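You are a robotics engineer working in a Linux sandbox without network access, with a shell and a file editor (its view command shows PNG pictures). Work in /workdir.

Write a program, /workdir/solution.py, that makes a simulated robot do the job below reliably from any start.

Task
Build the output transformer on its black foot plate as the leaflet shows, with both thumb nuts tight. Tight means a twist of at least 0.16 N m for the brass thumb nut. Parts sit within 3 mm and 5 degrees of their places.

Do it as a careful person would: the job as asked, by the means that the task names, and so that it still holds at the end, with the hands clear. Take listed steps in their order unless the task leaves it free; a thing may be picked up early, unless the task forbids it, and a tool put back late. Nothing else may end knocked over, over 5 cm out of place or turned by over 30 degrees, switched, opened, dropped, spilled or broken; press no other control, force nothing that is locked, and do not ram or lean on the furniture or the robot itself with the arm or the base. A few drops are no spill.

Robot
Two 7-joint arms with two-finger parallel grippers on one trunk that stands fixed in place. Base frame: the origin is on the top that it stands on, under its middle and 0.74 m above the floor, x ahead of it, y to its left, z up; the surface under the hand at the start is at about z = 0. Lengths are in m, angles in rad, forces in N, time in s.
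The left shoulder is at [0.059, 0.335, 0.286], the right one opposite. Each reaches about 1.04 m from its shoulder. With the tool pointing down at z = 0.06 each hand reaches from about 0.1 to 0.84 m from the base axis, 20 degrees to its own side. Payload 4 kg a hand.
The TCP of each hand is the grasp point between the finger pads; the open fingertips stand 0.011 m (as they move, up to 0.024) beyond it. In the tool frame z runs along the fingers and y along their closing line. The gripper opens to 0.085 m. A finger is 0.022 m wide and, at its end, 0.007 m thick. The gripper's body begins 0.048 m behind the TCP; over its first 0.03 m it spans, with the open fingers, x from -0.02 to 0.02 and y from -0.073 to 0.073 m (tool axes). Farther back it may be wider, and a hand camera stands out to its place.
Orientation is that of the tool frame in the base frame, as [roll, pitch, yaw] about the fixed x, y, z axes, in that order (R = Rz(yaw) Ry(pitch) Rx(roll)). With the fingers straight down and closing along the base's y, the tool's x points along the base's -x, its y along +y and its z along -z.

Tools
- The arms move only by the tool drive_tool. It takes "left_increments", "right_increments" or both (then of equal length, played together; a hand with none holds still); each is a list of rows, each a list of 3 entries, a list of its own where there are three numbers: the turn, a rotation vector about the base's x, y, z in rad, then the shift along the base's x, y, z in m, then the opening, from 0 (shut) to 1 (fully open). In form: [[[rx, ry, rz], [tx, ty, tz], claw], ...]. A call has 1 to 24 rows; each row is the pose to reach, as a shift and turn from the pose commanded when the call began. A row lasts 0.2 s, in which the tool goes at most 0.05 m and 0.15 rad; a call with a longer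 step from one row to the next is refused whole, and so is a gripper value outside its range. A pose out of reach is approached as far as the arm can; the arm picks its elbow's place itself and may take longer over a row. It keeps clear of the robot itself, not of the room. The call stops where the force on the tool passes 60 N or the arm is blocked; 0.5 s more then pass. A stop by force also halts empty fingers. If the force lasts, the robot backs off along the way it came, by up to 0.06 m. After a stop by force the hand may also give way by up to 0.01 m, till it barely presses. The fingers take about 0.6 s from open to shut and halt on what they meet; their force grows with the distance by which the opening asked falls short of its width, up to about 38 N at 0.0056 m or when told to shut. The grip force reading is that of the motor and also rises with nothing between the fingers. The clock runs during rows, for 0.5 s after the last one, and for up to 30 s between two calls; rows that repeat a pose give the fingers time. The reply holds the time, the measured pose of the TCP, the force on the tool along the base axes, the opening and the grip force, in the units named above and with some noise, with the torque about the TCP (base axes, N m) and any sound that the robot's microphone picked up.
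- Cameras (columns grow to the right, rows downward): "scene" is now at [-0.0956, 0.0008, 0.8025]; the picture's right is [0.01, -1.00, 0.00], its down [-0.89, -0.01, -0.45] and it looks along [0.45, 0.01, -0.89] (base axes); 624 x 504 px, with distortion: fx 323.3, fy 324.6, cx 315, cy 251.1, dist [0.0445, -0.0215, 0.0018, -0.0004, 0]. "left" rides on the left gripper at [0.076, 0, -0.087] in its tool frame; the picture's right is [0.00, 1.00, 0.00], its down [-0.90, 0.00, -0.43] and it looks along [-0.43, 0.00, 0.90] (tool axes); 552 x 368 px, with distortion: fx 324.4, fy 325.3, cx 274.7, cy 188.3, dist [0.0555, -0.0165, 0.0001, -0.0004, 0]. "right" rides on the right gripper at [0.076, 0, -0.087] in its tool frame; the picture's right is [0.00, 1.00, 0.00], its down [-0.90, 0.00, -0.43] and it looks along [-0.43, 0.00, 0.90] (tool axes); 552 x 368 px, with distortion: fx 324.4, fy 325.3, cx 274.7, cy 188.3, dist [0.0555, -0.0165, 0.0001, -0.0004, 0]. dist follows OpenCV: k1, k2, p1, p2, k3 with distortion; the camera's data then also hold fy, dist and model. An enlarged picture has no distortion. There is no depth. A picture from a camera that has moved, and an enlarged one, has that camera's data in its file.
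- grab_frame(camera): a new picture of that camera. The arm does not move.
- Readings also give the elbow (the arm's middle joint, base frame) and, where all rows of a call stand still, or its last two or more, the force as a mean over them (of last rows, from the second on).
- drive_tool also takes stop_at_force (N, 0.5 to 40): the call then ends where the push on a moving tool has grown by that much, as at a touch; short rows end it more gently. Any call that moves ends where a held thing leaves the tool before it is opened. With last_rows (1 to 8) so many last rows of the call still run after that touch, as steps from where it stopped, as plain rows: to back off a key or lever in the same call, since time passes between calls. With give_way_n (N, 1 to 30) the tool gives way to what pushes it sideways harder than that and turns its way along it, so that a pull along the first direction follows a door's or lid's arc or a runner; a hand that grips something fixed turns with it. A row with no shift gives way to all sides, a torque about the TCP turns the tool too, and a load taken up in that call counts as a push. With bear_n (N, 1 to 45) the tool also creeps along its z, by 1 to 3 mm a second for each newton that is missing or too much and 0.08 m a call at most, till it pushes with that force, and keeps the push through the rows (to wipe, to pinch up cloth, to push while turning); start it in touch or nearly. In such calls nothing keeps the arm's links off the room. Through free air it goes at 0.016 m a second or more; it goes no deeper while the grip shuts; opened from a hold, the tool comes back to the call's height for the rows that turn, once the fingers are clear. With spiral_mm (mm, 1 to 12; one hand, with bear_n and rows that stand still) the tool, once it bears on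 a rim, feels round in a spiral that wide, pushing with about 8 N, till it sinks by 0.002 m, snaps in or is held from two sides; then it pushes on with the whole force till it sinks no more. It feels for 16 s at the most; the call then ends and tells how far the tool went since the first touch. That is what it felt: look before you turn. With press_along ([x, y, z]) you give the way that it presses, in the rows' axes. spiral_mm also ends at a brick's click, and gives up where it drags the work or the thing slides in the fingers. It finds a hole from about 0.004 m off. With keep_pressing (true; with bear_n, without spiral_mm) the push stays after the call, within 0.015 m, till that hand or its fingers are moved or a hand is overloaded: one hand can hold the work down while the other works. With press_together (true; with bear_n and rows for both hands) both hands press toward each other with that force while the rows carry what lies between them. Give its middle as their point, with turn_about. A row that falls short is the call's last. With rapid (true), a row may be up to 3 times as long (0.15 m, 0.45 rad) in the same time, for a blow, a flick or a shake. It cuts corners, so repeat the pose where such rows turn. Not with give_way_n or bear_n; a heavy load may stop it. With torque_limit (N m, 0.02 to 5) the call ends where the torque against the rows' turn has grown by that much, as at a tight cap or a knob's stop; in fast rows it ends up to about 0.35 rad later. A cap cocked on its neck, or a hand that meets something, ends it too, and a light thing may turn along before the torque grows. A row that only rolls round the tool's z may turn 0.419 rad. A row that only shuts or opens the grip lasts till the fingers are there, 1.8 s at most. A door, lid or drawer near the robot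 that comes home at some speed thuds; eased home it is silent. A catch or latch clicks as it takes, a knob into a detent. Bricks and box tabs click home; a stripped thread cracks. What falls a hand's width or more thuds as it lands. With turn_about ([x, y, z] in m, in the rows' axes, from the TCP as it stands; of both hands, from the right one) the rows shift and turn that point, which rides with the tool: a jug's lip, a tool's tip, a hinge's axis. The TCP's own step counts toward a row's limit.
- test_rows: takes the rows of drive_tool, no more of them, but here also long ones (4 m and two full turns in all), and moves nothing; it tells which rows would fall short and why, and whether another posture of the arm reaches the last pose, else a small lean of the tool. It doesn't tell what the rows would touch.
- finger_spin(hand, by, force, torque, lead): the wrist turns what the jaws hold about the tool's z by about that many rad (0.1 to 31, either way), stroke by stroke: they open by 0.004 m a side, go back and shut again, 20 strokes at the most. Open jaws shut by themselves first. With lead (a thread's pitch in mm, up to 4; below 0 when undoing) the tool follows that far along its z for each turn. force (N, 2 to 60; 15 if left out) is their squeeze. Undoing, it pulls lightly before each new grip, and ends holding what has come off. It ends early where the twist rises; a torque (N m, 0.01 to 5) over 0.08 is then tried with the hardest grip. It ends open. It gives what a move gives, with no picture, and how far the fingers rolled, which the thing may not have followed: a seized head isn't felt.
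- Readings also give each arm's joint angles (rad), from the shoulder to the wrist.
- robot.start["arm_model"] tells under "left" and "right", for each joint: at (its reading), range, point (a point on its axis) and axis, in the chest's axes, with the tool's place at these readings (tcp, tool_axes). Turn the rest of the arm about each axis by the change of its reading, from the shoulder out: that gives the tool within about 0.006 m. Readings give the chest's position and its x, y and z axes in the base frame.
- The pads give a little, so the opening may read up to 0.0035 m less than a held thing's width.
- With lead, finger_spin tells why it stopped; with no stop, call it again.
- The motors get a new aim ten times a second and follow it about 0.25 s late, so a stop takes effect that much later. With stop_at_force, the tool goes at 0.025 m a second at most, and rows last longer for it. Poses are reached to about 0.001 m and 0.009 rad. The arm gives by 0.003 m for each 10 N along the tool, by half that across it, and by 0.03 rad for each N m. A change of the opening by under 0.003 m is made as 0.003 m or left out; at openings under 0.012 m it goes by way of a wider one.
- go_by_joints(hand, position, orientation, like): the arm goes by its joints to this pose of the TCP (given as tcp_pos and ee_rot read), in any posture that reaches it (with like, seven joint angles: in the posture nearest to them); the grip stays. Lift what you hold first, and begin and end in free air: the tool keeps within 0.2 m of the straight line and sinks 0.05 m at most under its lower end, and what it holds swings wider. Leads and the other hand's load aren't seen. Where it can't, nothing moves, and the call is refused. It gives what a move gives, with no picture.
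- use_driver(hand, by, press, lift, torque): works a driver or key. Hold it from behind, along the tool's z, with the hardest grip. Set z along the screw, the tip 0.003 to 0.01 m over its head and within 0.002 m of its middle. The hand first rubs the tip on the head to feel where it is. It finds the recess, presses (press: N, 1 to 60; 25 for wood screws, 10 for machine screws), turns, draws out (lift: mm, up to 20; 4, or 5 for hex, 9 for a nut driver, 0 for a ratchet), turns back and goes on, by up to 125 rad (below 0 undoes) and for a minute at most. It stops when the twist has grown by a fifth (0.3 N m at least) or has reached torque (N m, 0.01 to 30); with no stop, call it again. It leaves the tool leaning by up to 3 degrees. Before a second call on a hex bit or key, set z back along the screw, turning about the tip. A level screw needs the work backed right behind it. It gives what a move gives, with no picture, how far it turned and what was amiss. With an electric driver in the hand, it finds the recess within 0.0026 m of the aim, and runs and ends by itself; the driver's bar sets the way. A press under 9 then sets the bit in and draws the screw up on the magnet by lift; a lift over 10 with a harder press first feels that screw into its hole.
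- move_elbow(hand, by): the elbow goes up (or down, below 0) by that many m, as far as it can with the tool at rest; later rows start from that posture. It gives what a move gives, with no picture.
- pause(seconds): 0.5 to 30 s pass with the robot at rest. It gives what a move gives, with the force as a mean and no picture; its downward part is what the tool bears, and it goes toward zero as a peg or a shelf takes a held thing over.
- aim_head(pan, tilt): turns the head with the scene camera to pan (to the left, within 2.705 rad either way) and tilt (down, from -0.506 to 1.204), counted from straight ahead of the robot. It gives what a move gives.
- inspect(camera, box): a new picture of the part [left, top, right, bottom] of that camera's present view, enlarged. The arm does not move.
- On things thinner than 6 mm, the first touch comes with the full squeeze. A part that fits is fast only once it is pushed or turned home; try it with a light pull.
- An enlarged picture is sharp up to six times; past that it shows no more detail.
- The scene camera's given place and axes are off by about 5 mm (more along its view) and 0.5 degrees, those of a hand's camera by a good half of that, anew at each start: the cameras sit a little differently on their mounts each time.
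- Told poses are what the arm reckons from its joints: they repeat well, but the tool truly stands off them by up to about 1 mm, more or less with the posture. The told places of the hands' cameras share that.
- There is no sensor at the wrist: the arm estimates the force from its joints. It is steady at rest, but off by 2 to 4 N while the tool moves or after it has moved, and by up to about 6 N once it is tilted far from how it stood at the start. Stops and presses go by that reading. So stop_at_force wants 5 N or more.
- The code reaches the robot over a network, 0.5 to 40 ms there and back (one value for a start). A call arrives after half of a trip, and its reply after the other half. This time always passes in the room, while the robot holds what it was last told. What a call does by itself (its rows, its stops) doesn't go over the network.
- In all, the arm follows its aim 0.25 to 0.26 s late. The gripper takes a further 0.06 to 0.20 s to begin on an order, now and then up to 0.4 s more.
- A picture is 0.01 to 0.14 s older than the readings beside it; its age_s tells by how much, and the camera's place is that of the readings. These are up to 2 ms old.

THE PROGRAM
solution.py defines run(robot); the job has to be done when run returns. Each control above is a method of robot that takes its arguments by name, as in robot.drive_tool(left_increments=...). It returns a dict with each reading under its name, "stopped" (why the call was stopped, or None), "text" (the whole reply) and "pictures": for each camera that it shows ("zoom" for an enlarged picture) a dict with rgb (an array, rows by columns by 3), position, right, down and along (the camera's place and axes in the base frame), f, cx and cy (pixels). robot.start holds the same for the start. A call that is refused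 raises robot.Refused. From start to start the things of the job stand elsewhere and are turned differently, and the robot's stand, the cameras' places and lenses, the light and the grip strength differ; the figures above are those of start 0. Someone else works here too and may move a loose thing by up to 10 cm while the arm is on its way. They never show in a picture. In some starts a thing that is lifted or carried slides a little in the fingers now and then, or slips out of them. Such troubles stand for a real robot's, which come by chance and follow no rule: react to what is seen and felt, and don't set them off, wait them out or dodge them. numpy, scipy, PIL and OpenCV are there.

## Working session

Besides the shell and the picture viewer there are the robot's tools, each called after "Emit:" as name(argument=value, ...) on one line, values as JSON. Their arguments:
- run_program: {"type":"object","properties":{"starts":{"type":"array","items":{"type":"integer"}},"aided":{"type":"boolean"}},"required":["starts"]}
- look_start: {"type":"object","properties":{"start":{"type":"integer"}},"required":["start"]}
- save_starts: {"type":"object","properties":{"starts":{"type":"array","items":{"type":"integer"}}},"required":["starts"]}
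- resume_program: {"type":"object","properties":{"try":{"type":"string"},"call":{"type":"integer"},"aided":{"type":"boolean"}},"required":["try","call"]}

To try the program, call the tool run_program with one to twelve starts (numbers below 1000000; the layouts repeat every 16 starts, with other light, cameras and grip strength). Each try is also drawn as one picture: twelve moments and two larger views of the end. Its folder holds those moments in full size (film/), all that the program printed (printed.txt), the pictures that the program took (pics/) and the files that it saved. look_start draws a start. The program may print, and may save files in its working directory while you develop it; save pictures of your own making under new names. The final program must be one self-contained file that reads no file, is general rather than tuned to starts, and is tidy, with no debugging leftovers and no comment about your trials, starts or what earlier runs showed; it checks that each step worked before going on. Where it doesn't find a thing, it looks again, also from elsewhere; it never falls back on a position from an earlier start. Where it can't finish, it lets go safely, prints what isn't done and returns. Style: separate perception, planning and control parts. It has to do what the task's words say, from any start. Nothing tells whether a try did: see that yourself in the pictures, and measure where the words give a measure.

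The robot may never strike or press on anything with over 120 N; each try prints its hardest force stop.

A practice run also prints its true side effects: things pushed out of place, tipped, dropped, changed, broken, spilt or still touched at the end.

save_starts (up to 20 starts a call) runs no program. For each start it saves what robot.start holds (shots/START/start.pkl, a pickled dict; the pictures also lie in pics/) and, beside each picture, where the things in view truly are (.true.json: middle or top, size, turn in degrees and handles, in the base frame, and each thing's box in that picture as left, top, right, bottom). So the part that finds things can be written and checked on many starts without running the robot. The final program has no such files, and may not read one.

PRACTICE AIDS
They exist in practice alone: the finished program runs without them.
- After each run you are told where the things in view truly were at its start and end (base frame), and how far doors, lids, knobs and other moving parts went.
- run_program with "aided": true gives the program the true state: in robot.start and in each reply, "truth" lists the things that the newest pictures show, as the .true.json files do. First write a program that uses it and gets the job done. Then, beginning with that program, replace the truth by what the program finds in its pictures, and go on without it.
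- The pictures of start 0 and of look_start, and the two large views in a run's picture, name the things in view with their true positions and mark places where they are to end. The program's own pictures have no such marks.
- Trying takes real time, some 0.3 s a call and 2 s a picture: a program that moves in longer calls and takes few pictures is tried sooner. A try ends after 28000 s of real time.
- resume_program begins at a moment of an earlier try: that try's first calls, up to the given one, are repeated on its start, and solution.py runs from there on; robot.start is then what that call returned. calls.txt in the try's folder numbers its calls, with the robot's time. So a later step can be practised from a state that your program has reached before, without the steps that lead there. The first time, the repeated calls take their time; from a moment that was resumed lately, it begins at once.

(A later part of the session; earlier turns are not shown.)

```bash
cd /workdir && wc -l src/*.py && cat build.sh
```

```text
   257 src/10_geometry.py
   175 src/20_models.py
   325 src/30_vision.py
   233 src/35_world.py
   109 src/37_survey.py
    66 src/40_kinematics.py
   354 src/45_planner.py
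   130 src/50_arm.py
   249 src/55_pilot.py
   435 src/60_builder.py
  2333 total
#!/bin/bash
# build.sh [extra files]: concatenates src/*.py (and extras) into solution.py
cd /workdir; cat src/*.py "$@" > solution.py; python -m py_compile solution.py && wc -l solution.py
```

```bash
cd /workdir && cat src/60_builder.py
```

```text
# ======================================================================================
# Control: handling one part
# ======================================================================================

TOUCH = 7  # N


@contextlib.contextmanager
def shunning(part, grip):
    """After a setback the part is looked at anew, and another grip is preferred."""
    try:
        yield
    except Setback:
        part.doubtful = True
        part.failed_grips.append(grip)
        raise


class Handler:
    """Takes parts up, keeps track of how they sit in the hand, and puts them down."""

    def __init__(self, pilot, scout):
        self.pilot, self.scout, self.planner, self.world = pilot, scout, pilot.planner, pilot.world

    def take(self, part, seat):
        """Close in on a part, looking at it on the way, and lift it; returns the arm that holds it."""
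        views, arm, misses = [], None, 0
        for _ in range(8):
            grip = None if part.doubtful else self.planner.choose_grip(part, seat)
            if grip is None:
                if not self.scout.pin_down(part):
                    raise Setback(f"the {part.kind.name} isn't where it was seen")
                grip, views = self.planner.choose_grip(part, seat), []
            if grip is None:
                self.drag(part, seat)
                continue
            views, arm, planned = views if grip.arm is arm else [], grip.arm, part.T
            near = bool(views)
            with shunning(part, grip):
                self.get_ready(grip, near, misses)
                views = self.scout.sight(arm, part, views[:2], may_be_hidden=near)
                tool = part.T @ inverse(planned) @ grip.tool
                if (near and len(views) > 1 and norm(difference(part.T, planned) * [1, 1, 1, 0.04, 0.04, 0.04]) < 4 * MM
                        and self.planner.hand_clear(tool, grip.opening, part, extra=-0.5 * MM)
                        and self.planner.hand_clear(shifted(tool, EZ * 0.4 * MM), grip.width, part, extra=-0.5 * MM)):
                    self.grasp(arm, part, tool, grip)
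                    return arm
            misses += not views
            if misses == 2:
                self.scout.forget(part)
                raise Setback(f"the {part.kind.name} isn't where it was seen")
        part.doubtful = True
        raise Setback(f"the {part.kind.name} can't be pinned down")

    def drag(self, part, seat):
        """Press the shut fingers on a part that can't be gripped, and draw it to where it can."""
        drag = self.planner.choose_drag(part, seat)
        if drag is None:
            raise Setback(f"there is no way to grip the {part.kind.name}")
        arm, shift = drag.arm, (drag.goal[:3, 3] - part.T[:3, 3]) * [1, 1, 0]
        self.pilot.travel(arm, aloft(drag.tool, 0))
        arm.set_jaws(0)
        part.doubtful = True
        arm.move(shifted(drag.tool, EZ * 0.015), 0.08)
        if arm.glide(shifted(drag.tool, EZ * -0.012), 0.012, stop_at_force=TOUCH):
            arm.drive([np.r_[shift * share, 0, 0, 0] for share in np.linspace(0, 1, MOST_ROWS)],
                      bear_n=TOUCH + 3, press_along=[0, 0, -1])
            part.T = drag.goal
        arm.glide(shifted(arm.tool, EZ * 0.02), 0.05)
        self.pilot.rise(arm)

    def get_ready(self, grip, near, misses):
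        """Bring the hand to where it looks at a part: just behind the grip, or else higher up and to one side."""
        arm, ready = grip.arm, backed_off(grip.tool, READY)
        if near:
            if not self.planner.hand_clear(ready, arm.opening):
                arm.set_jaws(grip.opening)
            self.pilot.approach(arm, ready)
        else:
            self.pilot.travel(arm, self.planner.aside(arm, aloft(ready, FULL_OPENING), math.pi * misses))
            arm.set_jaws(FULL_OPENING)

    def grasp(self, arm, part, tool, grip):
        kind, ready = part.kind, arm.tool
        arm.claw = grip.opening / FULL_OPENING
        arm.move(backed_off(tool, 0.03), 0.08)
        if arm.glide(tool, 0.025, stop_at_force=TOUCH + 2) and norm(difference(tool, arm.tool)[:3]) > 2 * MM:
            arm.glide(ready)
            raise Setback(f"the fingers met something over the {kind.name}")
        if kind.thin and part.T[2, 3] < self.world.ground(part.T[:3, 3]) + 4 * MM:
            arm.set_jaws(grip.width + 4 * MM)
            arm.glide(backed_off(tool, -5 * MM), 0.005, stop_at_force=TOUCH)
        arm.set_jaws(0)
        if not -4 * MM < arm.opening - grip.width < 2 * MM:
            arm.set_jaws(max(grip.opening, arm.opening + RELEASE))
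            arm.glide(ready)
            raise Setback(f"the jaws didn't close on the {kind.name}")
        self.world.loose.remove(part)
        self.world.last_seen[kind] = part.T[:3, 3]
        part.T = inverse(arm.tool) @ part.T
        part.T[1, 3] = 0
        arm.load, arm.load_width, part.failed_grips = part, grip.width, []
        arm.move(shifted(arm.tool, EZ * 0.02), 0.05)
        self.pilot.rise(arm)
        self.check_load(arm)

    def check_load(self, arm):
        """Measure how the held part sits in the hand."""
        part = arm.load
        if arm.lost_load:
            raise Setback(f"the {part.kind.name} has slipped out")
        view = arm.look(apply(arm.tool @ part.T, part.shape.corners), 0.008, self.world.blockers())
        fit = find_in_hand(part.kind, part.T, [view.relative_to(arm.tool)])
        if fit.quality < 0.45:
            raise Setback(f"the {part.kind.name} isn't seen in the hand")
        part.T = part.kind.nearest(fit.T, part.T)
        self.world.last_seen[part.kind] = arm.tool[:3, 3]

    def let_go(self, arm):
        part, arm.load = arm.load, None
        part.T = arm.tool @ part.T
        arm.set_jaws(arm.load_width + RELEASE)
        arm.move(shifted(arm.tool, EZ * 0.02), 0.05)
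        self.pilot.rise(arm)

    def lay_down(self, arm, seat):
        """Put the held part on a free spot, as near to upright as the grip allows."""
        part = arm.load
        placing = self.planner.way_station(arm, seat)
        if placing is None:
            raise Setback(f"there is no place to lay the {part.kind.name} down")
        self.pilot.approach(arm, shifted(placing.T, EZ * 0.04) @ inverse(part.T))
        low = shifted(placing.T, EZ * (placing.drop - 0.5 * MM)) @ inverse(part.T)
        if not arm.glide(shifted(low, EZ * 0.008), 0.025, stop_at_force=TOUCH):
            arm.glide(low, 0.01, stop_at_force=TOUCH)
        self.world.loose.append(part)
        self.let_go(arm)
        part.T = placing.T


# ======================================================================================
# Control: building the transformer
# ======================================================================================

ROUNDS = 12       # the most for one step
HOVER = 2.5 * MM  # over the guide's top, where the aim is checked for the last time
STAGE = 2.5 * MM  # the way down between two checks of the aim

PIN_UNDER_NUT = 8 * MM  # from the tops of the terminal pins to that of a seated nut
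NUT_PLAY = 0.6 * MM  # left under each nut until both are down; one nut alone would tip the clamp
RUNNING_SQUEEZE, HARDEST_SQUEEZE = 20, 60
RUNNING_TORQUE = 0.25
TIGHT_TORQUE = 0.45  # N m as the arm estimates it, which may be up to 0.2 more than the true twist
LEAST_SLIP = 0.28    # N m: where the fingers slip on a nut at less, that proves nothing
LOST_LEAD = 0.8 * MM  # a nut that sinks this much less than the fingers' turns would make it has withstood them


class Fastening:
    """A thumb nut on its stud, and the hand that turns it. Its gap over the seat is felt with the shut fingers."""

    def __init__(self, pilot, arm, step, seat):
        self.pilot, self.arm, self.step, self.seat, self.nut = pilot, arm, step, seat, arm.load
        self.rotation = swing(arm.tool[:3, 2], -EZ) @ arm.tool[:3, :3]
        self.seated_top, self.gap, self.tight = None, None, False

    def over(self, point, height, opening):
        """The tool's pose with the fingertips at that height over a point."""
        return pose([*point[:2], height + fingertip(opening)], self.rotation)

    def touch_down(self, point, start, lowest):
        """The height at which the shut fingers meet something over a point."""
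        arm, above = self.arm, self.over(point, start, 0)
        self.pilot.approach(arm, above)
        if arm.claw:
            arm.set_jaws(0)
        arm.glide(self.over(point, lowest, 0), 0.006, stop_at_force=TOUCH)
        height = arm.tool[2, 3] - fingertip(0)
        arm.move(shifted(arm.tool, EZ * 0.008), 0.05)
        return height

    def measure(self):
        """Feel how far the nut stands over its seat; the pins of the terminal board give the measure."""
        top = self.seat[2, 3] + NUT.shape.high[2]
        felt = self.touch_down(self.seat[:3, 3], top + 0.006 + (0.008 if self.gap is None else self.gap), top - 0.004)
        if self.seated_top is None:
            pin = apply(self.pilot.world.foot.T, EX * math.copysign(PINS_X[1] * MM, self.step.seat[0, 3]))
            self.seated_top = self.touch_down(pin, felt + 0.008, top - PIN_UNDER_NUT - 0.005) + PIN_UNDER_NUT
        self.gap = felt - self.seated_top
        self.nut.T = shifted(self.seat, EZ * self.gap)
        print("   gap", round(self.gap * 1000, 2), round((self.seated_top - top) * 1000, 2))

    def spin(self, turns, squeeze, torque):
        """Turn the nut that is between the fingers; returns why that stopped early, if it did, and the turns made."""
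        arm = self.arm
        arm.load, arm.claw = None, (NUT.size[1] + 2 * RELEASE) / FULL_OPENING
        reply = self.pilot.link.call("finger_spin", hand=arm.side, by=2 * math.pi * turns, force=squeeze, torque=torque,
                                     lead=PITCH / MM)
        arm.move(shifted(arm.tool, EZ * 0.018), 0.05)
        print("   spun", round(turns, 1), reply["stopped"], reply["fingers rolled"])
        self.measure()
        return reply["stopped"] or "", reply["fingers rolled"] / (2 * math.pi)

    def turn(self, turns, squeeze, torque):
        """Put the fingers round the nut and turn it."""
        arm, width = self.arm, NUT.size[1]
        tool = self.over(self.seat[:3, 3], self.seated_top + self.gap - NUT.shape.high[2] - NUT.depths[0], width)
        self.pilot.approach(arm, shifted(tool, EZ * 0.014))
        arm.set_jaws(width + 2 * RELEASE)
        if arm.glide(tool, 0.02, stop_at_force=TOUCH + 2):
            raise Setback("the fingers met something over the thumb nut")
        return self.spin(turns, squeeze, torque)

    def tighten(self):
        """Turn the nut till it withstands the torque or the hardest grip; returns how far it still sank."""
        before = self.gap
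        stopped, turns = self.turn(2, HARDEST_SQUEEZE, TIGHT_TORQUE)
        slip = re.search(r"about ([\d.]+) N m", stopped)
        self.tight = ("torque asked" in stopped or (slip is not None and float(slip[1]) > LEAST_SLIP)
                      or turns * PITCH - (before - self.gap) > LOST_LEAD)
        return before - self.gap


class Builder:
    """Goes through the steps of the leaflet, going on from what is seen and felt after each setback."""

    def __init__(self, pilot, scout):
        self.pilot, self.scout, self.planner, self.world = pilot, scout, pilot.planner, pilot.world
        self.handler = Handler(pilot, scout)
        self.done, self.fastenings = set(), []
        self.tries, self.finished = 0, False

    def holder(self):
        return next((arm for arm in self.pilot.arms if arm.load), None)

    def build(self):
        rounds = collections.Counter()
        while not self.finished:
            step = next((step for step in STEPS if step not in self.done), None)
            rounds[step] += 1
            if rounds[step] > ROUNDS:
                raise Setback("too many attempts have failed")
            try:
                self.advance(step) if step else self.fasten()
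            except Setback as setback:
                print(f"Setback: {setback}")
                self.recover()

    def recover(self):
        """Draw the hands up, and give a part up as lost if it is no longer between the fingers."""
        for arm in self.pilot.arms:
            if arm.lost_load:
                arm.load = None
            if not arm.parked:
                arm.glide(aloft(arm.tool, arm.opening, arm.load), 0.05)

    def advance(self, step):
        """Take a step's part, unless it is held already, and build it in or lay it down for a better grip."""
        arm = self.holder()
        reference, seat = self.reference(step)
        seat = reference.T @ seat
        if arm is None:
            part = self.scout.find(step.kind, seat[:3, 3])
            if step.kind is not NUT and step.admits(seat, part.T):
                self.world.loose.remove(part)
                return self.count_as_built(step, part)
            self.tries = 0
            arm = self.handler.take(part, seat)
        self.tries += 1
        if self.tries > 3 or not self.build_in(arm, step, feel=self.tries > 1):
            self.handler.lay_down(arm, seat)

    def count_as_built(self, step, part):
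        part.margin = 0.0
        self.world.built.append(part)
        self.done.add(step)

    def reference(self, step):
        """The thing by which a step's part is aimed, and the part's seat relative to it."""
        if step.kind in (WASHER, RED_COIL, YELLOW_COIL):
            return self.world.built[1], inverse(STEPS[0].seat) @ step.seat
        return self.world.foot, step.seat

    def build_in(self, arm, step, feel):
        """Aim the held part at its place, put it there and check it; False if the grip doesn't allow that."""
        part = arm.load
        reference, seat = self.reference(step)
        placing = next(self.planner.placings(arm, arm.joints, part, part.T, arm.load_width, [reference.T @ seat],
                                             part.kind.lean), None)
        if placing is None or not self.can_spin(part):
            return False
        seat = inverse(reference.T) @ placing.T
        high = aloft(placing.T @ inverse(part.T), arm.opening, part)
        views = self.pilot.look_from_both_sides(arm, high, step.landmarks, 0.012, reference)
        fit = find_known(reference.shape, reference.T, views)
        if fit.quality < 0.4:
            raise Setback(f"the place for the {part.kind.name} isn't seen")
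        seat = fit.T @ seat
        self.aim(arm, shifted(seat, EZ * (step.travel + HOVER)))
        if not self.can_spin(part):
            return False
        if step.kind is NUT:
            self.start_nut(arm, step, seat)
        else:
            self.slide_home(arm, step, shifted(seat, EZ * (placing.drop or -1.0 * MM)), feel)
            self.handler.let_go(arm)
            self.check_seat(arm, step, part, seat)
        self.count_as_built(step, part)
        return True

    @staticmethod
    def can_spin(part):
        """A held nut has to lie on the tool's axis, about which it will be turned."""
        return part.kind is not NUT or (abs(part.T[0, 3]) < 1.5 * MM and abs(part.T[2, 2]) > math.cos(0.07))

    def aim(self, arm, entry):
        """Bring the held part to a pose in stages, measuring each time how it sits in the hand."""
        part, holds = arm.load, []
        self.handler.check_load(arm)
        arm.move(aloft(entry @ inverse(part.T), arm.opening, part))
        arm.move(shifted(entry, EZ * 3 * STAGE) @ inverse(part.T))
        for k, gain in ((2, 1.0), (1, 0.8), (0, 0.6)):
            self.handler.check_load(arm)
            holds = [T for T in holds if norm(difference(T, part.T)[:3]) < 0.7 * MM] + [part.T]
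            part.T = nudged(part.T, np.mean([difference(T, part.T) for T in holds], axis=0))
            gain = gain if len(holds) > 1 else 1.0
            step_down = difference(shifted(entry, EZ * k * STAGE) @ inverse(part.T), arm.tool)
            if arm.drive([step_down * [gain, gain, 1, gain, gain, gain]]):
                raise Setback(f"the {part.kind.name} was stopped over its place")
            print("   aim error", difference(shifted(entry, EZ * k * STAGE), arm.tool @ part.T) * 1000)

    def slide_home(self, arm, step, home, feel):
        """Lower the aimed part, slowly on to its guide; feel round for the way in if asked to."""
        part = arm.load
        home = home @ inverse(part.T)
        entered = shifted(home, EZ * max(0.0, arm.tool[2, 3] - home[2, 3] - HOVER - 0.006))
        arm.glide(entered, 0.008, stop_at_force=TOUCH)
        if feel and step.travel and arm.tool[2, 3] > entered[2, 3] + 2 * MM and not arm.lost_load:
            arm.drive([np.zeros(6)] * 2, bear_n=TOUCH, spiral_mm=2, press_along=[0, 0, -1])
            if norm(arm.tool[:2, 3] - home[:2, 3]) > 3 * MM:
                raise Setback(f"the {part.kind.name} has slid off its guide")
            home[:2, 3] = arm.tool[:2, 3]
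        if home[2, 3] + 0.5 * MM < arm.tool[2, 3] < entered[2, 3] + 2 * MM:
            arm.glide(home, 0.02, stop_at_force=TOUCH + 5 * feel)
        if arm.lost_load or arm.tool[2, 3] > home[2, 3] + 3.6 * MM:
            raise Setback(f"the {part.kind.name} doesn't go home")

    def check_seat(self, arm, step, part, seat):
        """See that a part lies where it should; if it is seen elsewhere, it counts as loose again."""
        arm.set_jaws(FULL_OPENING)
        part.T = seat
        views = self.pilot.look_from_both_sides(arm, arm.tool, step.landmarks, 0.012, part)
        fit = find_known(part.shape, seat, views)
        print("   seated", part.kind.name, round(fit.quality, 2), difference(fit.T, part.T) * 1000)
        if merit(part.kind, fit, views[0]) < SURE or not step.travel:
            other = find_near_seat(part.kind, seat, views)
            fit = other if other is not None and other.quality > fit.quality + 0.08 else fit
        if fit.quality < 0.3:
            raise Setback(f"the {part.kind.name} isn't seen in its place")
        if not step.admits(seat, fit.T):
            part.T = fit.T
            self.world.loose.append(part)
            raise Setback(f"the {part.kind.name} doesn't sit right")
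        if step.kind is CORE:
            part.T = fit.T

    def start_nut(self, arm, step, seat):
        """Set the aimed nut on its stud and give it its first turns."""
        arm.glide(shifted(seat, EZ * 0.003) @ inverse(arm.load.T), 0.005, stop_at_force=5)
        if arm.lost_load:
            raise Setback("the thumb nut has slipped out")
        fastening = Fastening(self.pilot, arm, step, seat)
        print("   touch", (arm.tool @ arm.load.T - seat)[:3, 3] * 1000)
        fastening.spin(3.8, RUNNING_SQUEEZE, RUNNING_TORQUE)
        if fastening.gap < -2.5 * MM:
            raise Setback("the thumb nut hasn't stayed on its stud")
        self.fastenings.append(fastening)

    def check_nut(self, fastening):
        if fastening.gap < -2.5 * MM:
            self.fastenings.remove(fastening)
            self.world.built.remove(fastening.nut)
            self.done.remove(fastening.step)
            raise Setback("a thumb nut has come off its stud")

    def fasten(self):
        """Run both nuts down, then tighten them by turns until neither gives any more."""
        for fastening in self.fastenings[::-1]:
            for _ in range(5):
                if fastening.gap < NUT_PLAY + 0.6 * MM:
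                    break
                fastening.turn(min(3.8, (fastening.gap - NUT_PLAY) / PITCH), RUNNING_SQUEEZE, RUNNING_TORQUE)
                self.check_nut(fastening)
            else:
                raise Setback("a thumb nut doesn't run down")
        for fastening in itertools.islice(itertools.cycle(self.fastenings), 8):
            both_were_tight = all(each.tight for each in self.fastenings)
            if fastening.tighten() < PITCH / 2 and fastening.tight and both_were_tight:
                break
        else:
            raise Setback("the thumb nuts don't get tight")
        if any(abs(fastening.gap) > 2.5 * MM for fastening in self.fastenings):
            raise Setback("a thumb nut is tight but not down")
        self.finished = True

    def stand_down(self):
        """Put down whatever is still held and draw both arms back."""
        self.recover()
        arm = self.holder()
        if arm is not None:
            self.handler.lay_down(arm, self.world.foot.T)
        self.pilot.park_both()

    def undone(self):
        names = [step.kind.name for step in STEPS if step not in self.done]
        return (f"not built in: {', '.join(names)}; " if names else "") + "the thumb nuts aren't known to be tight"


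def run(robot):
    pilot = Pilot(robot)
    scout = Scout(pilot)
    builder = Builder(pilot, scout)
    try:
        pilot.unfold()
        scout.find_bench()
        scout.find_all()
        builder.build()
        print("The transformer is built and both thumb nuts are tight.")
    except Setback as setback:
        print(f"Not finished, as {setback}: {builder.undone()}.")
    try:
        builder.stand_down()
    except Setback as setback:
        print(f"The hands couldn't be drawn clear: {setback}.")
```

```bash
cd /workdir && cat src/10_geometry.py src/20_models.py
```

```text
import collections
import contextlib
import copy
import functools
import itertools
import math
import re

import cv2
import numpy as np
from scipy.optimize import least_squares
from scipy.spatial.transform import Rotation

MM = 0.001
EX, EY, EZ = np.eye(3)
SIDES = (-1, 1)


# ======================================================================================
# Geometry: poses are 4 x 4 matrices, lengths are in metres
# ======================================================================================

def unit(v):
    v = np.asarray(v, float)
    return v / np.maximum(np.linalg.norm(v, axis=-1, keepdims=True), 1e-12)


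def norm(v):
    return float(np.linalg.norm(v))


def rot(vector):
    return Rotation.from_rotvec(vector).as_matrix()


def rotvec(matrix):
    return Rotation.from_matrix(matrix[:3, :3]).as_rotvec()


def pose(position=(0, 0, 0), rotation=np.eye(3)):
    T = np.eye(4)
    T[:3, :3], T[:3, 3] = rotation, position
    return T


def turn(vector):
    return pose(rotation=rot(vector))


def inverse(T):
    return pose(-T[:3, :3].T @ T[:3, 3], T[:3, :3].T)


def apply(T, points):
    return np.asarray(points) @ T[:3, :3].T + T[:3, 3]


def shifted(T, shift):
    return pose(T[:3, 3] + shift, T[:3, :3])


def nudged(T, step):
    """T shifted by step[:3] and turned about its own origin by step[3:], in base axes."""
    return pose(T[:3, 3] + step[:3], rot(step[3:]) @ T[:3, :3])


def difference(A, B):
    """The step with which nudged(B, step) is A."""
    return np.r_[A[:3, 3] - B[:3, 3], rotvec(A[:3, :3] @ B[:3, :3].T)]


def swing(a, b):
    """The smallest rotation that takes the direction a to the direction b."""
    axis = np.cross(unit(a), unit(b))
    return rot(unit(axis) * math.atan2(norm(axis), unit(a) @ unit(b)))


def angle_between(a, b):
    return math.acos(np.clip(unit(a) @ unit(b), -1, 1))


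def heading(T):
    return math.atan2(T[1, 0], T[0, 0])


def on_table(T):
    return pose(T[:3, 3] * [1, 1, 0], rot(EZ * heading(T)))


def tilt_of(tool):
    """How far a tool leans from pointing straight down."""
    return angle_between(tool[:3, 2], -EZ)


def grid(*axes):
    return np.stack(np.meshgrid(*axes, indexing="ij"), -1).reshape(-1, len(axes))


class Slab:
    """A box with rounded upright corners, given in mm; a cylinder is its roundest case.

    outlined: whether its edges are looked for in pictures; rims: which of its lower and upper rim are sharp
    """

    def __init__(self, length, width, bottom, top, radius=0.0, x=0.0, y=0.0, outlined=True, rims=SIDES):
        self.centre = np.array([x, y, (bottom + top) / 2]) * MM
        self.half = np.array([length, width, top - bottom]) * MM / 2
        self.radius = radius * MM
        self.outlined, self.rims = outlined, rims
        self.round = radius * 2 >= max(length, width)

    def side_distance(self, points):
        """Signed distance of the points from the outline, seen along z."""
        a = np.abs(points[..., 0] - self.centre[0]) - self.half[0] + self.radius
        b = np.abs(points[..., 1] - self.centre[1]) - self.half[1] + self.radius
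        return np.hypot(np.maximum(a, 0), np.maximum(b, 0)) + np.minimum(np.maximum(a, b), 0) - self.radius

    def distance(self, points):
        """Signed distance of the points from the surface."""
        side, end = self.side_distance(points), np.abs(points[..., 2] - self.centre[2]) - self.half[2]
        return np.hypot(np.maximum(side, 0), np.maximum(end, 0)) + np.minimum(np.maximum(side, end), 0)

    def rim(self, step):
        """Points round the outline at mid height, and the outward normals there."""
        inner = self.half[:2] - self.radius
        points, normals = [], []
        for k in range(4):
            out = np.round([math.cos(k * math.pi / 2), math.sin(k * math.pi / 2)])
            along = np.array([-out[1], out[0]])
            reach = abs(along @ inner)
            count = int(round(2 * reach / step))
            for s in (np.arange(count) + 0.5) / max(count, 1):
                points.append(out * self.half[:2] + along * reach * (2 * s - 1))
                normals.append(out)
            count = max(6 if self.round else 1, int(round(self.radius * math.pi / 2 / step))) if self.radius else 0
            for s in (np.arange(count) + 0.5) / max(count, 1):
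                normal = out * math.cos(s * math.pi / 2) + along * math.sin(s * math.pi / 2)
                points.append((out + along) * inner + normal * self.radius)
                normals.append(normal)
        flat = np.zeros((len(points), 1))
        return np.hstack([points, flat]) + self.centre, np.hstack([normals, flat])

    def heights(self, step):
        count = max(1, int(round(2 * self.half[2] / step)))
        return ((np.arange(count) + 0.5) / count * 2 - 1) * self.half[2]

    def creases(self, step, rims):
        """Points on the edges, each with the normals of the two faces that meet there."""
        points, normals = self.rim(step)
        found = [(points + s * self.half[2] * EZ, normals, np.tile(s * EZ, (len(points), 1))) for s in rims]
        if not self.radius:
            z = self.heights(step)[:, None]
            for sx, sy in itertools.product(SIDES, repeat=2):
                corner = self.centre + self.half * [sx, sy, 0]
                found.append((corner + z * EZ, np.tile(sx * EX, (len(z), 1)), np.tile(sy * EY, (len(z), 1))))
        return found

    def limbs(self, eye, step):
        """Points on the two lines along which a cylinder turns away from the eye."""
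        dx, dy = eye[:2] - self.centre[:2]
        if math.hypot(dx, dy) < 2 * self.radius:
            return np.zeros((0, 3))
        spread = math.acos(self.radius / math.hypot(dx, dy))
        z = self.heights(step)[:, None]
        angles = math.atan2(dy, dx) + np.array([-spread, spread])
        return np.vstack([self.centre + self.radius * np.array([math.cos(a), math.sin(a), 0]) + z * EZ
                          for a in angles])


def cylinder(diameter, bottom, top, **options):
    return Slab(diameter, diameter, bottom, top, diameter / 2, **options)


class Shape:
    """Slabs joined together, less some through holes, with the edges that a camera can see.

    step: the spacing of the points on its edges; grain: the size of a knurl or other detail that is left out
    """

    def __init__(self, solids, holes=(), step=2.0, grain=0.0):
        self.solids, self.holes, self.step, self.grain = list(solids), list(holes), step * MM, grain * MM
        self.low = np.min([s.centre - s.half for s in self.solids], axis=0)
        self.high = np.max([s.centre + s.half for s in self.solids], axis=0)
        self.corners = grid(*zip(self.low, self.high))
        self.reach = float(np.linalg.norm(self.corners, axis=1).max())
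        self.points, self.tangents = self.edges([(s, s.rims) for s in self.solids + self.holes if s.outlined])
        self.skin = self.edges([(s, SIDES) for s in self.solids])[0]

    def inside(self):
        """Points spread through the material, in no order."""
        cells = grid(*[np.linspace(a + 0.9 * MM, b - 0.9 * MM, count) for a, b, count in zip(self.low, self.high, (12, 9, 6))])
        return np.random.default_rng(0).permutation(cells[self.distance(cells) < -0.8 * MM])

    def edges(self, slabs):
        """Points and tangents on those edges of the slabs (each with its rims) that are edges of the whole."""
        drawn = [crease for slab, rims in slabs for crease in slab.creases(self.step, rims)]
        points, first, second = [np.vstack(column) for column in zip(*drawn)] if drawn else np.zeros((3, 0, 3))
        filled = sum(self.distance(points + 0.1 * MM * (a * first + b * second)) < 0
                     for a, b in itertools.product(SIDES, repeat=2))
        real = filled % 2 == 1
        return points[real], np.cross(first, second)[real]

    def distance(self, points):
        d = self.solids[0].distance(points)
        for solid in self.solids[1:]:
            d = np.minimum(d, solid.distance(points))
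        for hole in self.holes:
            d = np.maximum(d, -hole.side_distance(points))
        return d

    def touches(self, points, margin):
        """Whether any of the points is nearer to this shape than the margin."""
        near = points[((points > self.low - margin) & (points < self.high + margin)).all(axis=1)]
        return len(near) > 0 and self.distance(near).min() < margin

    def hides(self, points, eye):
        """Which of the points have this shape between them and the eye (all in its own frame)."""
        rays = eye - points
        rays = np.where(np.abs(rays) < 1e-9, 1e-9, rays)
        length = np.linalg.norm(rays, axis=1)
        hidden = np.zeros(len(points), bool)
        for solid in self.solids:
            a = (solid.centre - solid.half - points) / rays
            b = (solid.centre + solid.half - points) / rays
            enter = np.maximum(np.minimum(a, b).max(axis=1), 0.3 * MM / length)
            leave = np.minimum(np.maximum(a, b).min(axis=1), 1)
            cut = np.flatnonzero((leave > enter) & ~hidden)
            if len(cut):
                t = enter[cut, None] + (leave - enter)[cut, None] * np.linspace(0.03, 0.97, 9)
                samples = points[cut, None] + t[..., None] * rays[cut, None]
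                d = solid.distance(samples)
                for hole in self.holes:
                    d = np.maximum(d, -hole.side_distance(samples))
                hidden[cut] = (d < -0.02 * MM).any(axis=1)
        return hidden

    def edges_seen_from(self, eye):
        points, tangents = [self.points], [self.tangents]
        for solid in self.solids:
            if solid.round and solid.outlined:
                limbs = solid.limbs(eye, self.step)
                limbs = limbs[self.distance(limbs) > -0.05 * MM]
                points.append(limbs)
                tangents.append(np.tile(EZ, (len(limbs), 1)))
        points, tangents = np.vstack(points), np.vstack(tangents)
        seen = ~self.hides(points, eye)
        return points[seen], tangents[seen]


def collide(first, A, second, B, margin):
    """Whether two shapes at the poses A and B are nearer to each other than the margin."""
    relative = inverse(B) @ A
    if norm(np.maximum(np.maximum(second.low - relative[:3, 3], relative[:3, 3] - second.high), 0)) > first.reach + margin:
        return False
    return (second.touches(apply(relative, first.skin), margin)
            or first.touches(apply(inverse(relative), second.skin), margin))


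# ======================================================================================
# Models of the kit, the bench and the hand (slabs and depths in mm)
# ======================================================================================

STUD_X = 58
STUD_TOP = 118
PINS_X = range(-35, 36, 14)
PITCH = 1.0 * MM
BOARD_TOP = 9

# The foot plate's frame lies on the table under its middle, x along the line of the studs.
FOOT = Shape(
    [Slab(150, 70, 9, 15)]
    + [Slab(94.8, 5, 15, 20, y=s * 14.9) for s in SIDES] + [Slab(5, 24.8, 15, 20, x=s * 44.9) for s in SIDES]
    + [Slab(126, 13, 9, 15, y=s * 41.5, outlined=False) for s in SIDES]
    + [Slab(13, 46, 9, 15, x=s * 81.5, outlined=False) for s in SIDES]
    + [cylinder(11, 15, 20, x=s * STUD_X, outlined=False) for s in SIDES]
    + [cylinder(5.85, 20, STUD_TOP - 2, x=s * STUD_X, rims=()) for s in SIDES]
    + [cylinder(3.9, STUD_TOP - 2, STUD_TOP, x=s * STUD_X, rims=(1,)) for s in SIDES], step=2.5)

# The kit board's frame lies on the table under its middle, x to the right and y away from the robot.
BOARD = Shape([Slab(620, 280, 0, BOARD_TOP)], step=8)
BOARD_BULK = Shape([Slab(619, 279, 0, BOARD_TOP - 1.5, outlined=False)], step=100)
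FOOT_POCKET = pose([0, -60 * MM, 0])
BEYOND_MAT = Shape([Slab(76, 76, 0, 20, x=-415, y=-110), cylinder(36, 0, 66, x=-415, y=-110),
                    Slab(600, 1200, 0, 135, x=-785), Slab(270, 1200, 0, 45, x=520)], step=20)
WALL = Shape([Slab(400, 3000, 0, 2000, x=860, outlined=False)], step=500)

LEAFLET = Shape([Slab(420, 297, -2, 0, y=148.5), Slab(420, 20, -16, -2, y=10, outlined=False)], step=10)
LEAFLET_LEAN, LEAFLET_FOOT = 1.035, 13 * MM
TABLE = Shape([Slab(3000, 3000, -100, 0, outlined=False)], step=500)
MAST_FOOT = Shape([Slab(140, 52, 0, 110, x=2), cylinder(104, 0, 20)], step=10)
MAST = Shape([*MAST_FOOT.solids, Slab(70, 50, 110, 650, x=-10)], step=10)
ARM_FOOT = Shape([cylinder(94, 0, 290)], step=10)
ARM_BASE = Shape([*ARM_FOOT.solids, cylinder(130, 220, 350)], step=10)

UPRIGHT, ON_END, ON_SIDE, INVERTED = np.eye(3), rot(EY * math.pi / 2), rot(EX * math.pi / 2), rot(EX * math.pi)

# Colours as log(red / green), log(green / blue) and how far they may stray with the light.
GREY, RED, YELLOW, BROWN = (0.03, 0.1, 0.27), (0.95, 0.15, 0.45), (0.25, 1.1, 0.5), (0.55, 0.5, 0.25)


class Kind:
    """A sort of part. Its frame lies in its middle, x along its length and z up as it is built in.

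    closings: the axes along which the jaws can close on it
    depths:   the most and the least that the fingertips may reach past its middle
    rests:    the ways it can lie, each with the number of quarter turns that then stand it upright
    lean:     how far the tool may lean while it is built in
    thin:     whether, lying flat, it has to be taken with the fingertips on the surface
    clarity:  the share of its edges that a good picture shows
    """

    def __init__(self, name, colour, shape, closings, depths, rests,
                 lean=0.3, two_faced=True, turned=False, thin=False, clarity=0.9):
        self.name, self.colour, self.shape, self.closings, self.rests = name, colour, shape, closings, rests
        self.depths = np.linspace(*depths, min(7, 1 + round((depths[0] - depths[1]) / 1.5))) * MM
        self.lean, self.turned, self.thin, self.clarity = lean, turned, thin, clarity
        self.size = shape.high - shape.low
        spins = [rot(EZ * a) for a in np.radians(np.arange(0, 360, 15 if turned else 180))]
        faces = [UPRIGHT, INVERTED] if two_faced else [UPRIGHT]
        self.symmetries = [pose(rotation=spin @ face) for face in faces for spin in spins]

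    def turns_left(self, T):
        """How many quarter turns a part that lies like this is from upright."""
        ups = np.array([S[:3, :3].T @ T[2, :3] for S in self.symmetries])
        return max(self.rests, key=lambda rest: (ups @ rest[0][2]).max())[1]

    def nearest(self, T, other):
        """Of the poses that look the same as T, the one most like another."""
        alike = max((T @ S for S in self.symmetries), key=lambda P: np.trace(P[:3, :3].T @ other[:3, :3]))
        return pose(T[:3, 3], swing(other[:3, 2], alike[:3, 2]) @ other[:3, :3]) if self.turned else alike

    def squared(self, rotation, normal=EZ):
        """The nearest orientation in which it lies flat against a surface with that normal."""
        up = normal @ rotation
        axis = np.eye(3)[np.abs(up).argmax()]
        if self.turned and not axis[2]:
            axis = unit(up * [1, 1, 0])
        return swing(rotation @ axis * np.sign(axis @ up), normal) @ rotation

    def height(self, rotation):
        """How high its middle lies over a level surface."""
        return float(-(self.shape.skin @ rotation[2]).min())


BOBBIN = Shape([Slab(54, 48, 4, 5.5, 5), Slab(52, 46, -4, 4, 5, outlined=False), Slab(54, 48, -5.5, -4, 5)],
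               [Slab(29.2, 25.2, -5.5, 5.5)])
STUD_HOLES = [cylinder(6.9, -2, 2, x=s * STUD_X) for s in SIDES]

CORE = Kind("core", GREY,
            Shape([Slab(84, 24, -28, -14), Slab(28, 24, -14, 28)] + [Slab(14, 24, -14, 28, x=s * 35) for s in SIDES]),
            (EY, EZ), (4, -14), [(UPRIGHT, 0), (ON_END, 1), (ON_SIDE, 2), (INVERTED, 2)], two_faced=False)
WASHER = Kind("washer", GREY, Shape([Slab(54, 48, -1, 1, 5)], [Slab(29.2, 25.2, -1, 1)]),
              (EY, EX), (5, -0.6), [(UPRIGHT, 0)], thin=True, clarity=0.84)
RED_COIL, YELLOW_COIL = (Kind(name, colour, BOBBIN, (EY, EX), (4, -2), [(UPRIGHT, 0), (ON_END, 1), (ON_SIDE, 1)], clarity=0.75)
                         for name, colour in (("red coil", RED), ("yellow coil", YELLOW)))
BAR = Kind("core bar", GREY, Shape([Slab(84, 24, -7, 7)]), (EY, EZ), (5, -4), [(UPRIGHT, 0), (ON_END, 1), (ON_SIDE, 2)])
CLAMP = Kind("clamp", GREY,
             Shape([Slab(140, 34, -2, 2, 3)] + [Slab(80, 3.5, -8, -2, y=s * 15, outlined=False) for s in SIDES], STUD_HOLES, 2.5),
             (EY,), (6.5, 2), [(UPRIGHT, 0)], two_faced=False, clarity=0.85)
SPACER = Kind("spacer", GREY, Shape([cylinder(14, -8, 8)], [cylinder(6.8, -8, 8)], 1.0),
              (EY,), (6, -1.5), [(UPRIGHT, 0), (ON_SIDE, 1)], turned=True)
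TERMINAL = Kind("terminal board", BROWN,
                Shape([Slab(140, 36, -2, 2, 3)] + [cylinder(5, 2, 8, x=x, outlined=False) for x in PINS_X], STUD_HOLES, 2.5),
                (EY,), (7.5, 0.4), [(UPRIGHT, 0)], two_faced=False, thin=True)
NUT = Kind("thumb nut", YELLOW, Shape([cylinder(23.2, -3, 7), cylinder(12, -7, -3)], [cylinder(6.5, -7, 7)], 1.2, 0.45),
           (EY,), (-1, -2.5), [(UPRIGHT, 0), (ON_SIDE, 1), (INVERTED, 2)],
           lean=0.05, two_faced=False, turned=True, clarity=0.8)

# The wooden stands on the kit board: what each is for, its shape and its place.
STANDS = ([(WASHER, Shape([Slab(50, 34, BOARD_TOP, 23)]), pose([0.262, y, 0])) for y in (-0.085, 0, 0.085)]
          + [(kind, Shape([Slab(90, 18, BOARD_TOP, 23)]), pose([x, 0.075, 0])) for kind, x in ((CLAMP, -0.09), (TERMINAL, 0.09))])


class Step:
    """A step of the leaflet: the part, its middle over the foot plate, and the top of what it is slid on to."""

    def __init__(self, kind, height, guide_top, x=0):
        self.kind = kind
        self.seat = pose([x * MM, 0, height * MM])
        self.travel = max(0.0, (guide_top - height) * MM - kind.shape.low[2]) if guide_top else 0.0
        self.tolerance = np.array([1.6, 1.0, 3, 50, 50, 25] if kind is BAR else [2.4, 2.4, 3, 70, 70, 70]) / 1000

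    @property
    def landmarks(self):
        """Groups of points to look at when aiming, in the foot plate's frame."""
        if self.kind in (SPACER, NUT):
            return [self.seat[:3, 3] * EX + grid([0], [0], [STUD_TOP - 20, STUD_TOP]) * MM]
        if self.kind in (CLAMP, TERMINAL):
            return [grid([s * STUD_X], [0], [STUD_TOP - 20, STUD_TOP]) * MM for s in SIDES]
        if self.kind is CORE:
            return [grid([-STUD_X, STUD_X], [-25, 25], [15, 20]) * MM]
        if self.kind is BAR:
            return [grid([-STUD_X, STUD_X], [-15, 15], [60, STUD_TOP]) * MM]
        return [grid([-42, 42], [-12, 12], [50, 71]) * MM]

    def admits(self, seat, T):
        """Whether a part at the pose T counts as being in its seat."""
        off = inverse(seat) @ self.kind.nearest(T, seat)
        return bool((np.abs(difference(off, np.eye(4))) < self.tolerance).all())


STEPS = [Step(CORE, 43, 20),
         Step(WASHER, 30.1, 71), Step(RED_COIL, 36.9, 71),
         Step(WASHER, 43.5, 71), Step(YELLOW_COIL, 50.2, 71),
         Step(WASHER, 56.8, 71), Step(RED_COIL, 63.5, 71),
         Step(BAR, 78, None), Step(CLAMP, 87, STUD_TOP),
         *(Step(SPACER, 97, STUD_TOP, s * STUD_X) for s in SIDES),
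         Step(TERMINAL, 107, STUD_TOP),
         *(Step(NUT, 116, STUD_TOP, s * STUD_X) for s in SIDES)]

FULL_OPENING = 0.085
PALM = Shape([Slab(40, 146, -95, -47), cylinder(76, -140, -93), Slab(24, 40, -122, -79, x=-42),
              Slab(37, 32, -116, -79, x=80), Slab(125, 90, -175, -138, 20, x=18)], step=6)


def fingertip(opening):
    """How far the fingertips stand beyond the TCP: they swing on an arc as they close."""
    return (24.6 - 55 * (1 - math.sqrt(1 - ((opening / MM / 2 - 4.5) / 57.15) ** 2))) * MM


@functools.cache
def _fingers(opening_mm):
    half, tip = opening_mm / 2, fingertip(opening_mm * MM) / MM
    slabs = [Slab(22, 7, tip - 37.5, tip, y=s * (half + 3.5)) for s in SIDES]
    slabs += [Slab(15, 6, tip - 38, tip - 6, y=s * (half + 10)) for s in SIDES]
    slabs += [Slab(36, 32, -47, tip - 37.5, y=s * (half + 16)) for s in SIDES]
    return Shape(slabs, step=3)


def fingers(opening):
    return _fingers(round(min(opening, FULL_OPENING) / MM))
```

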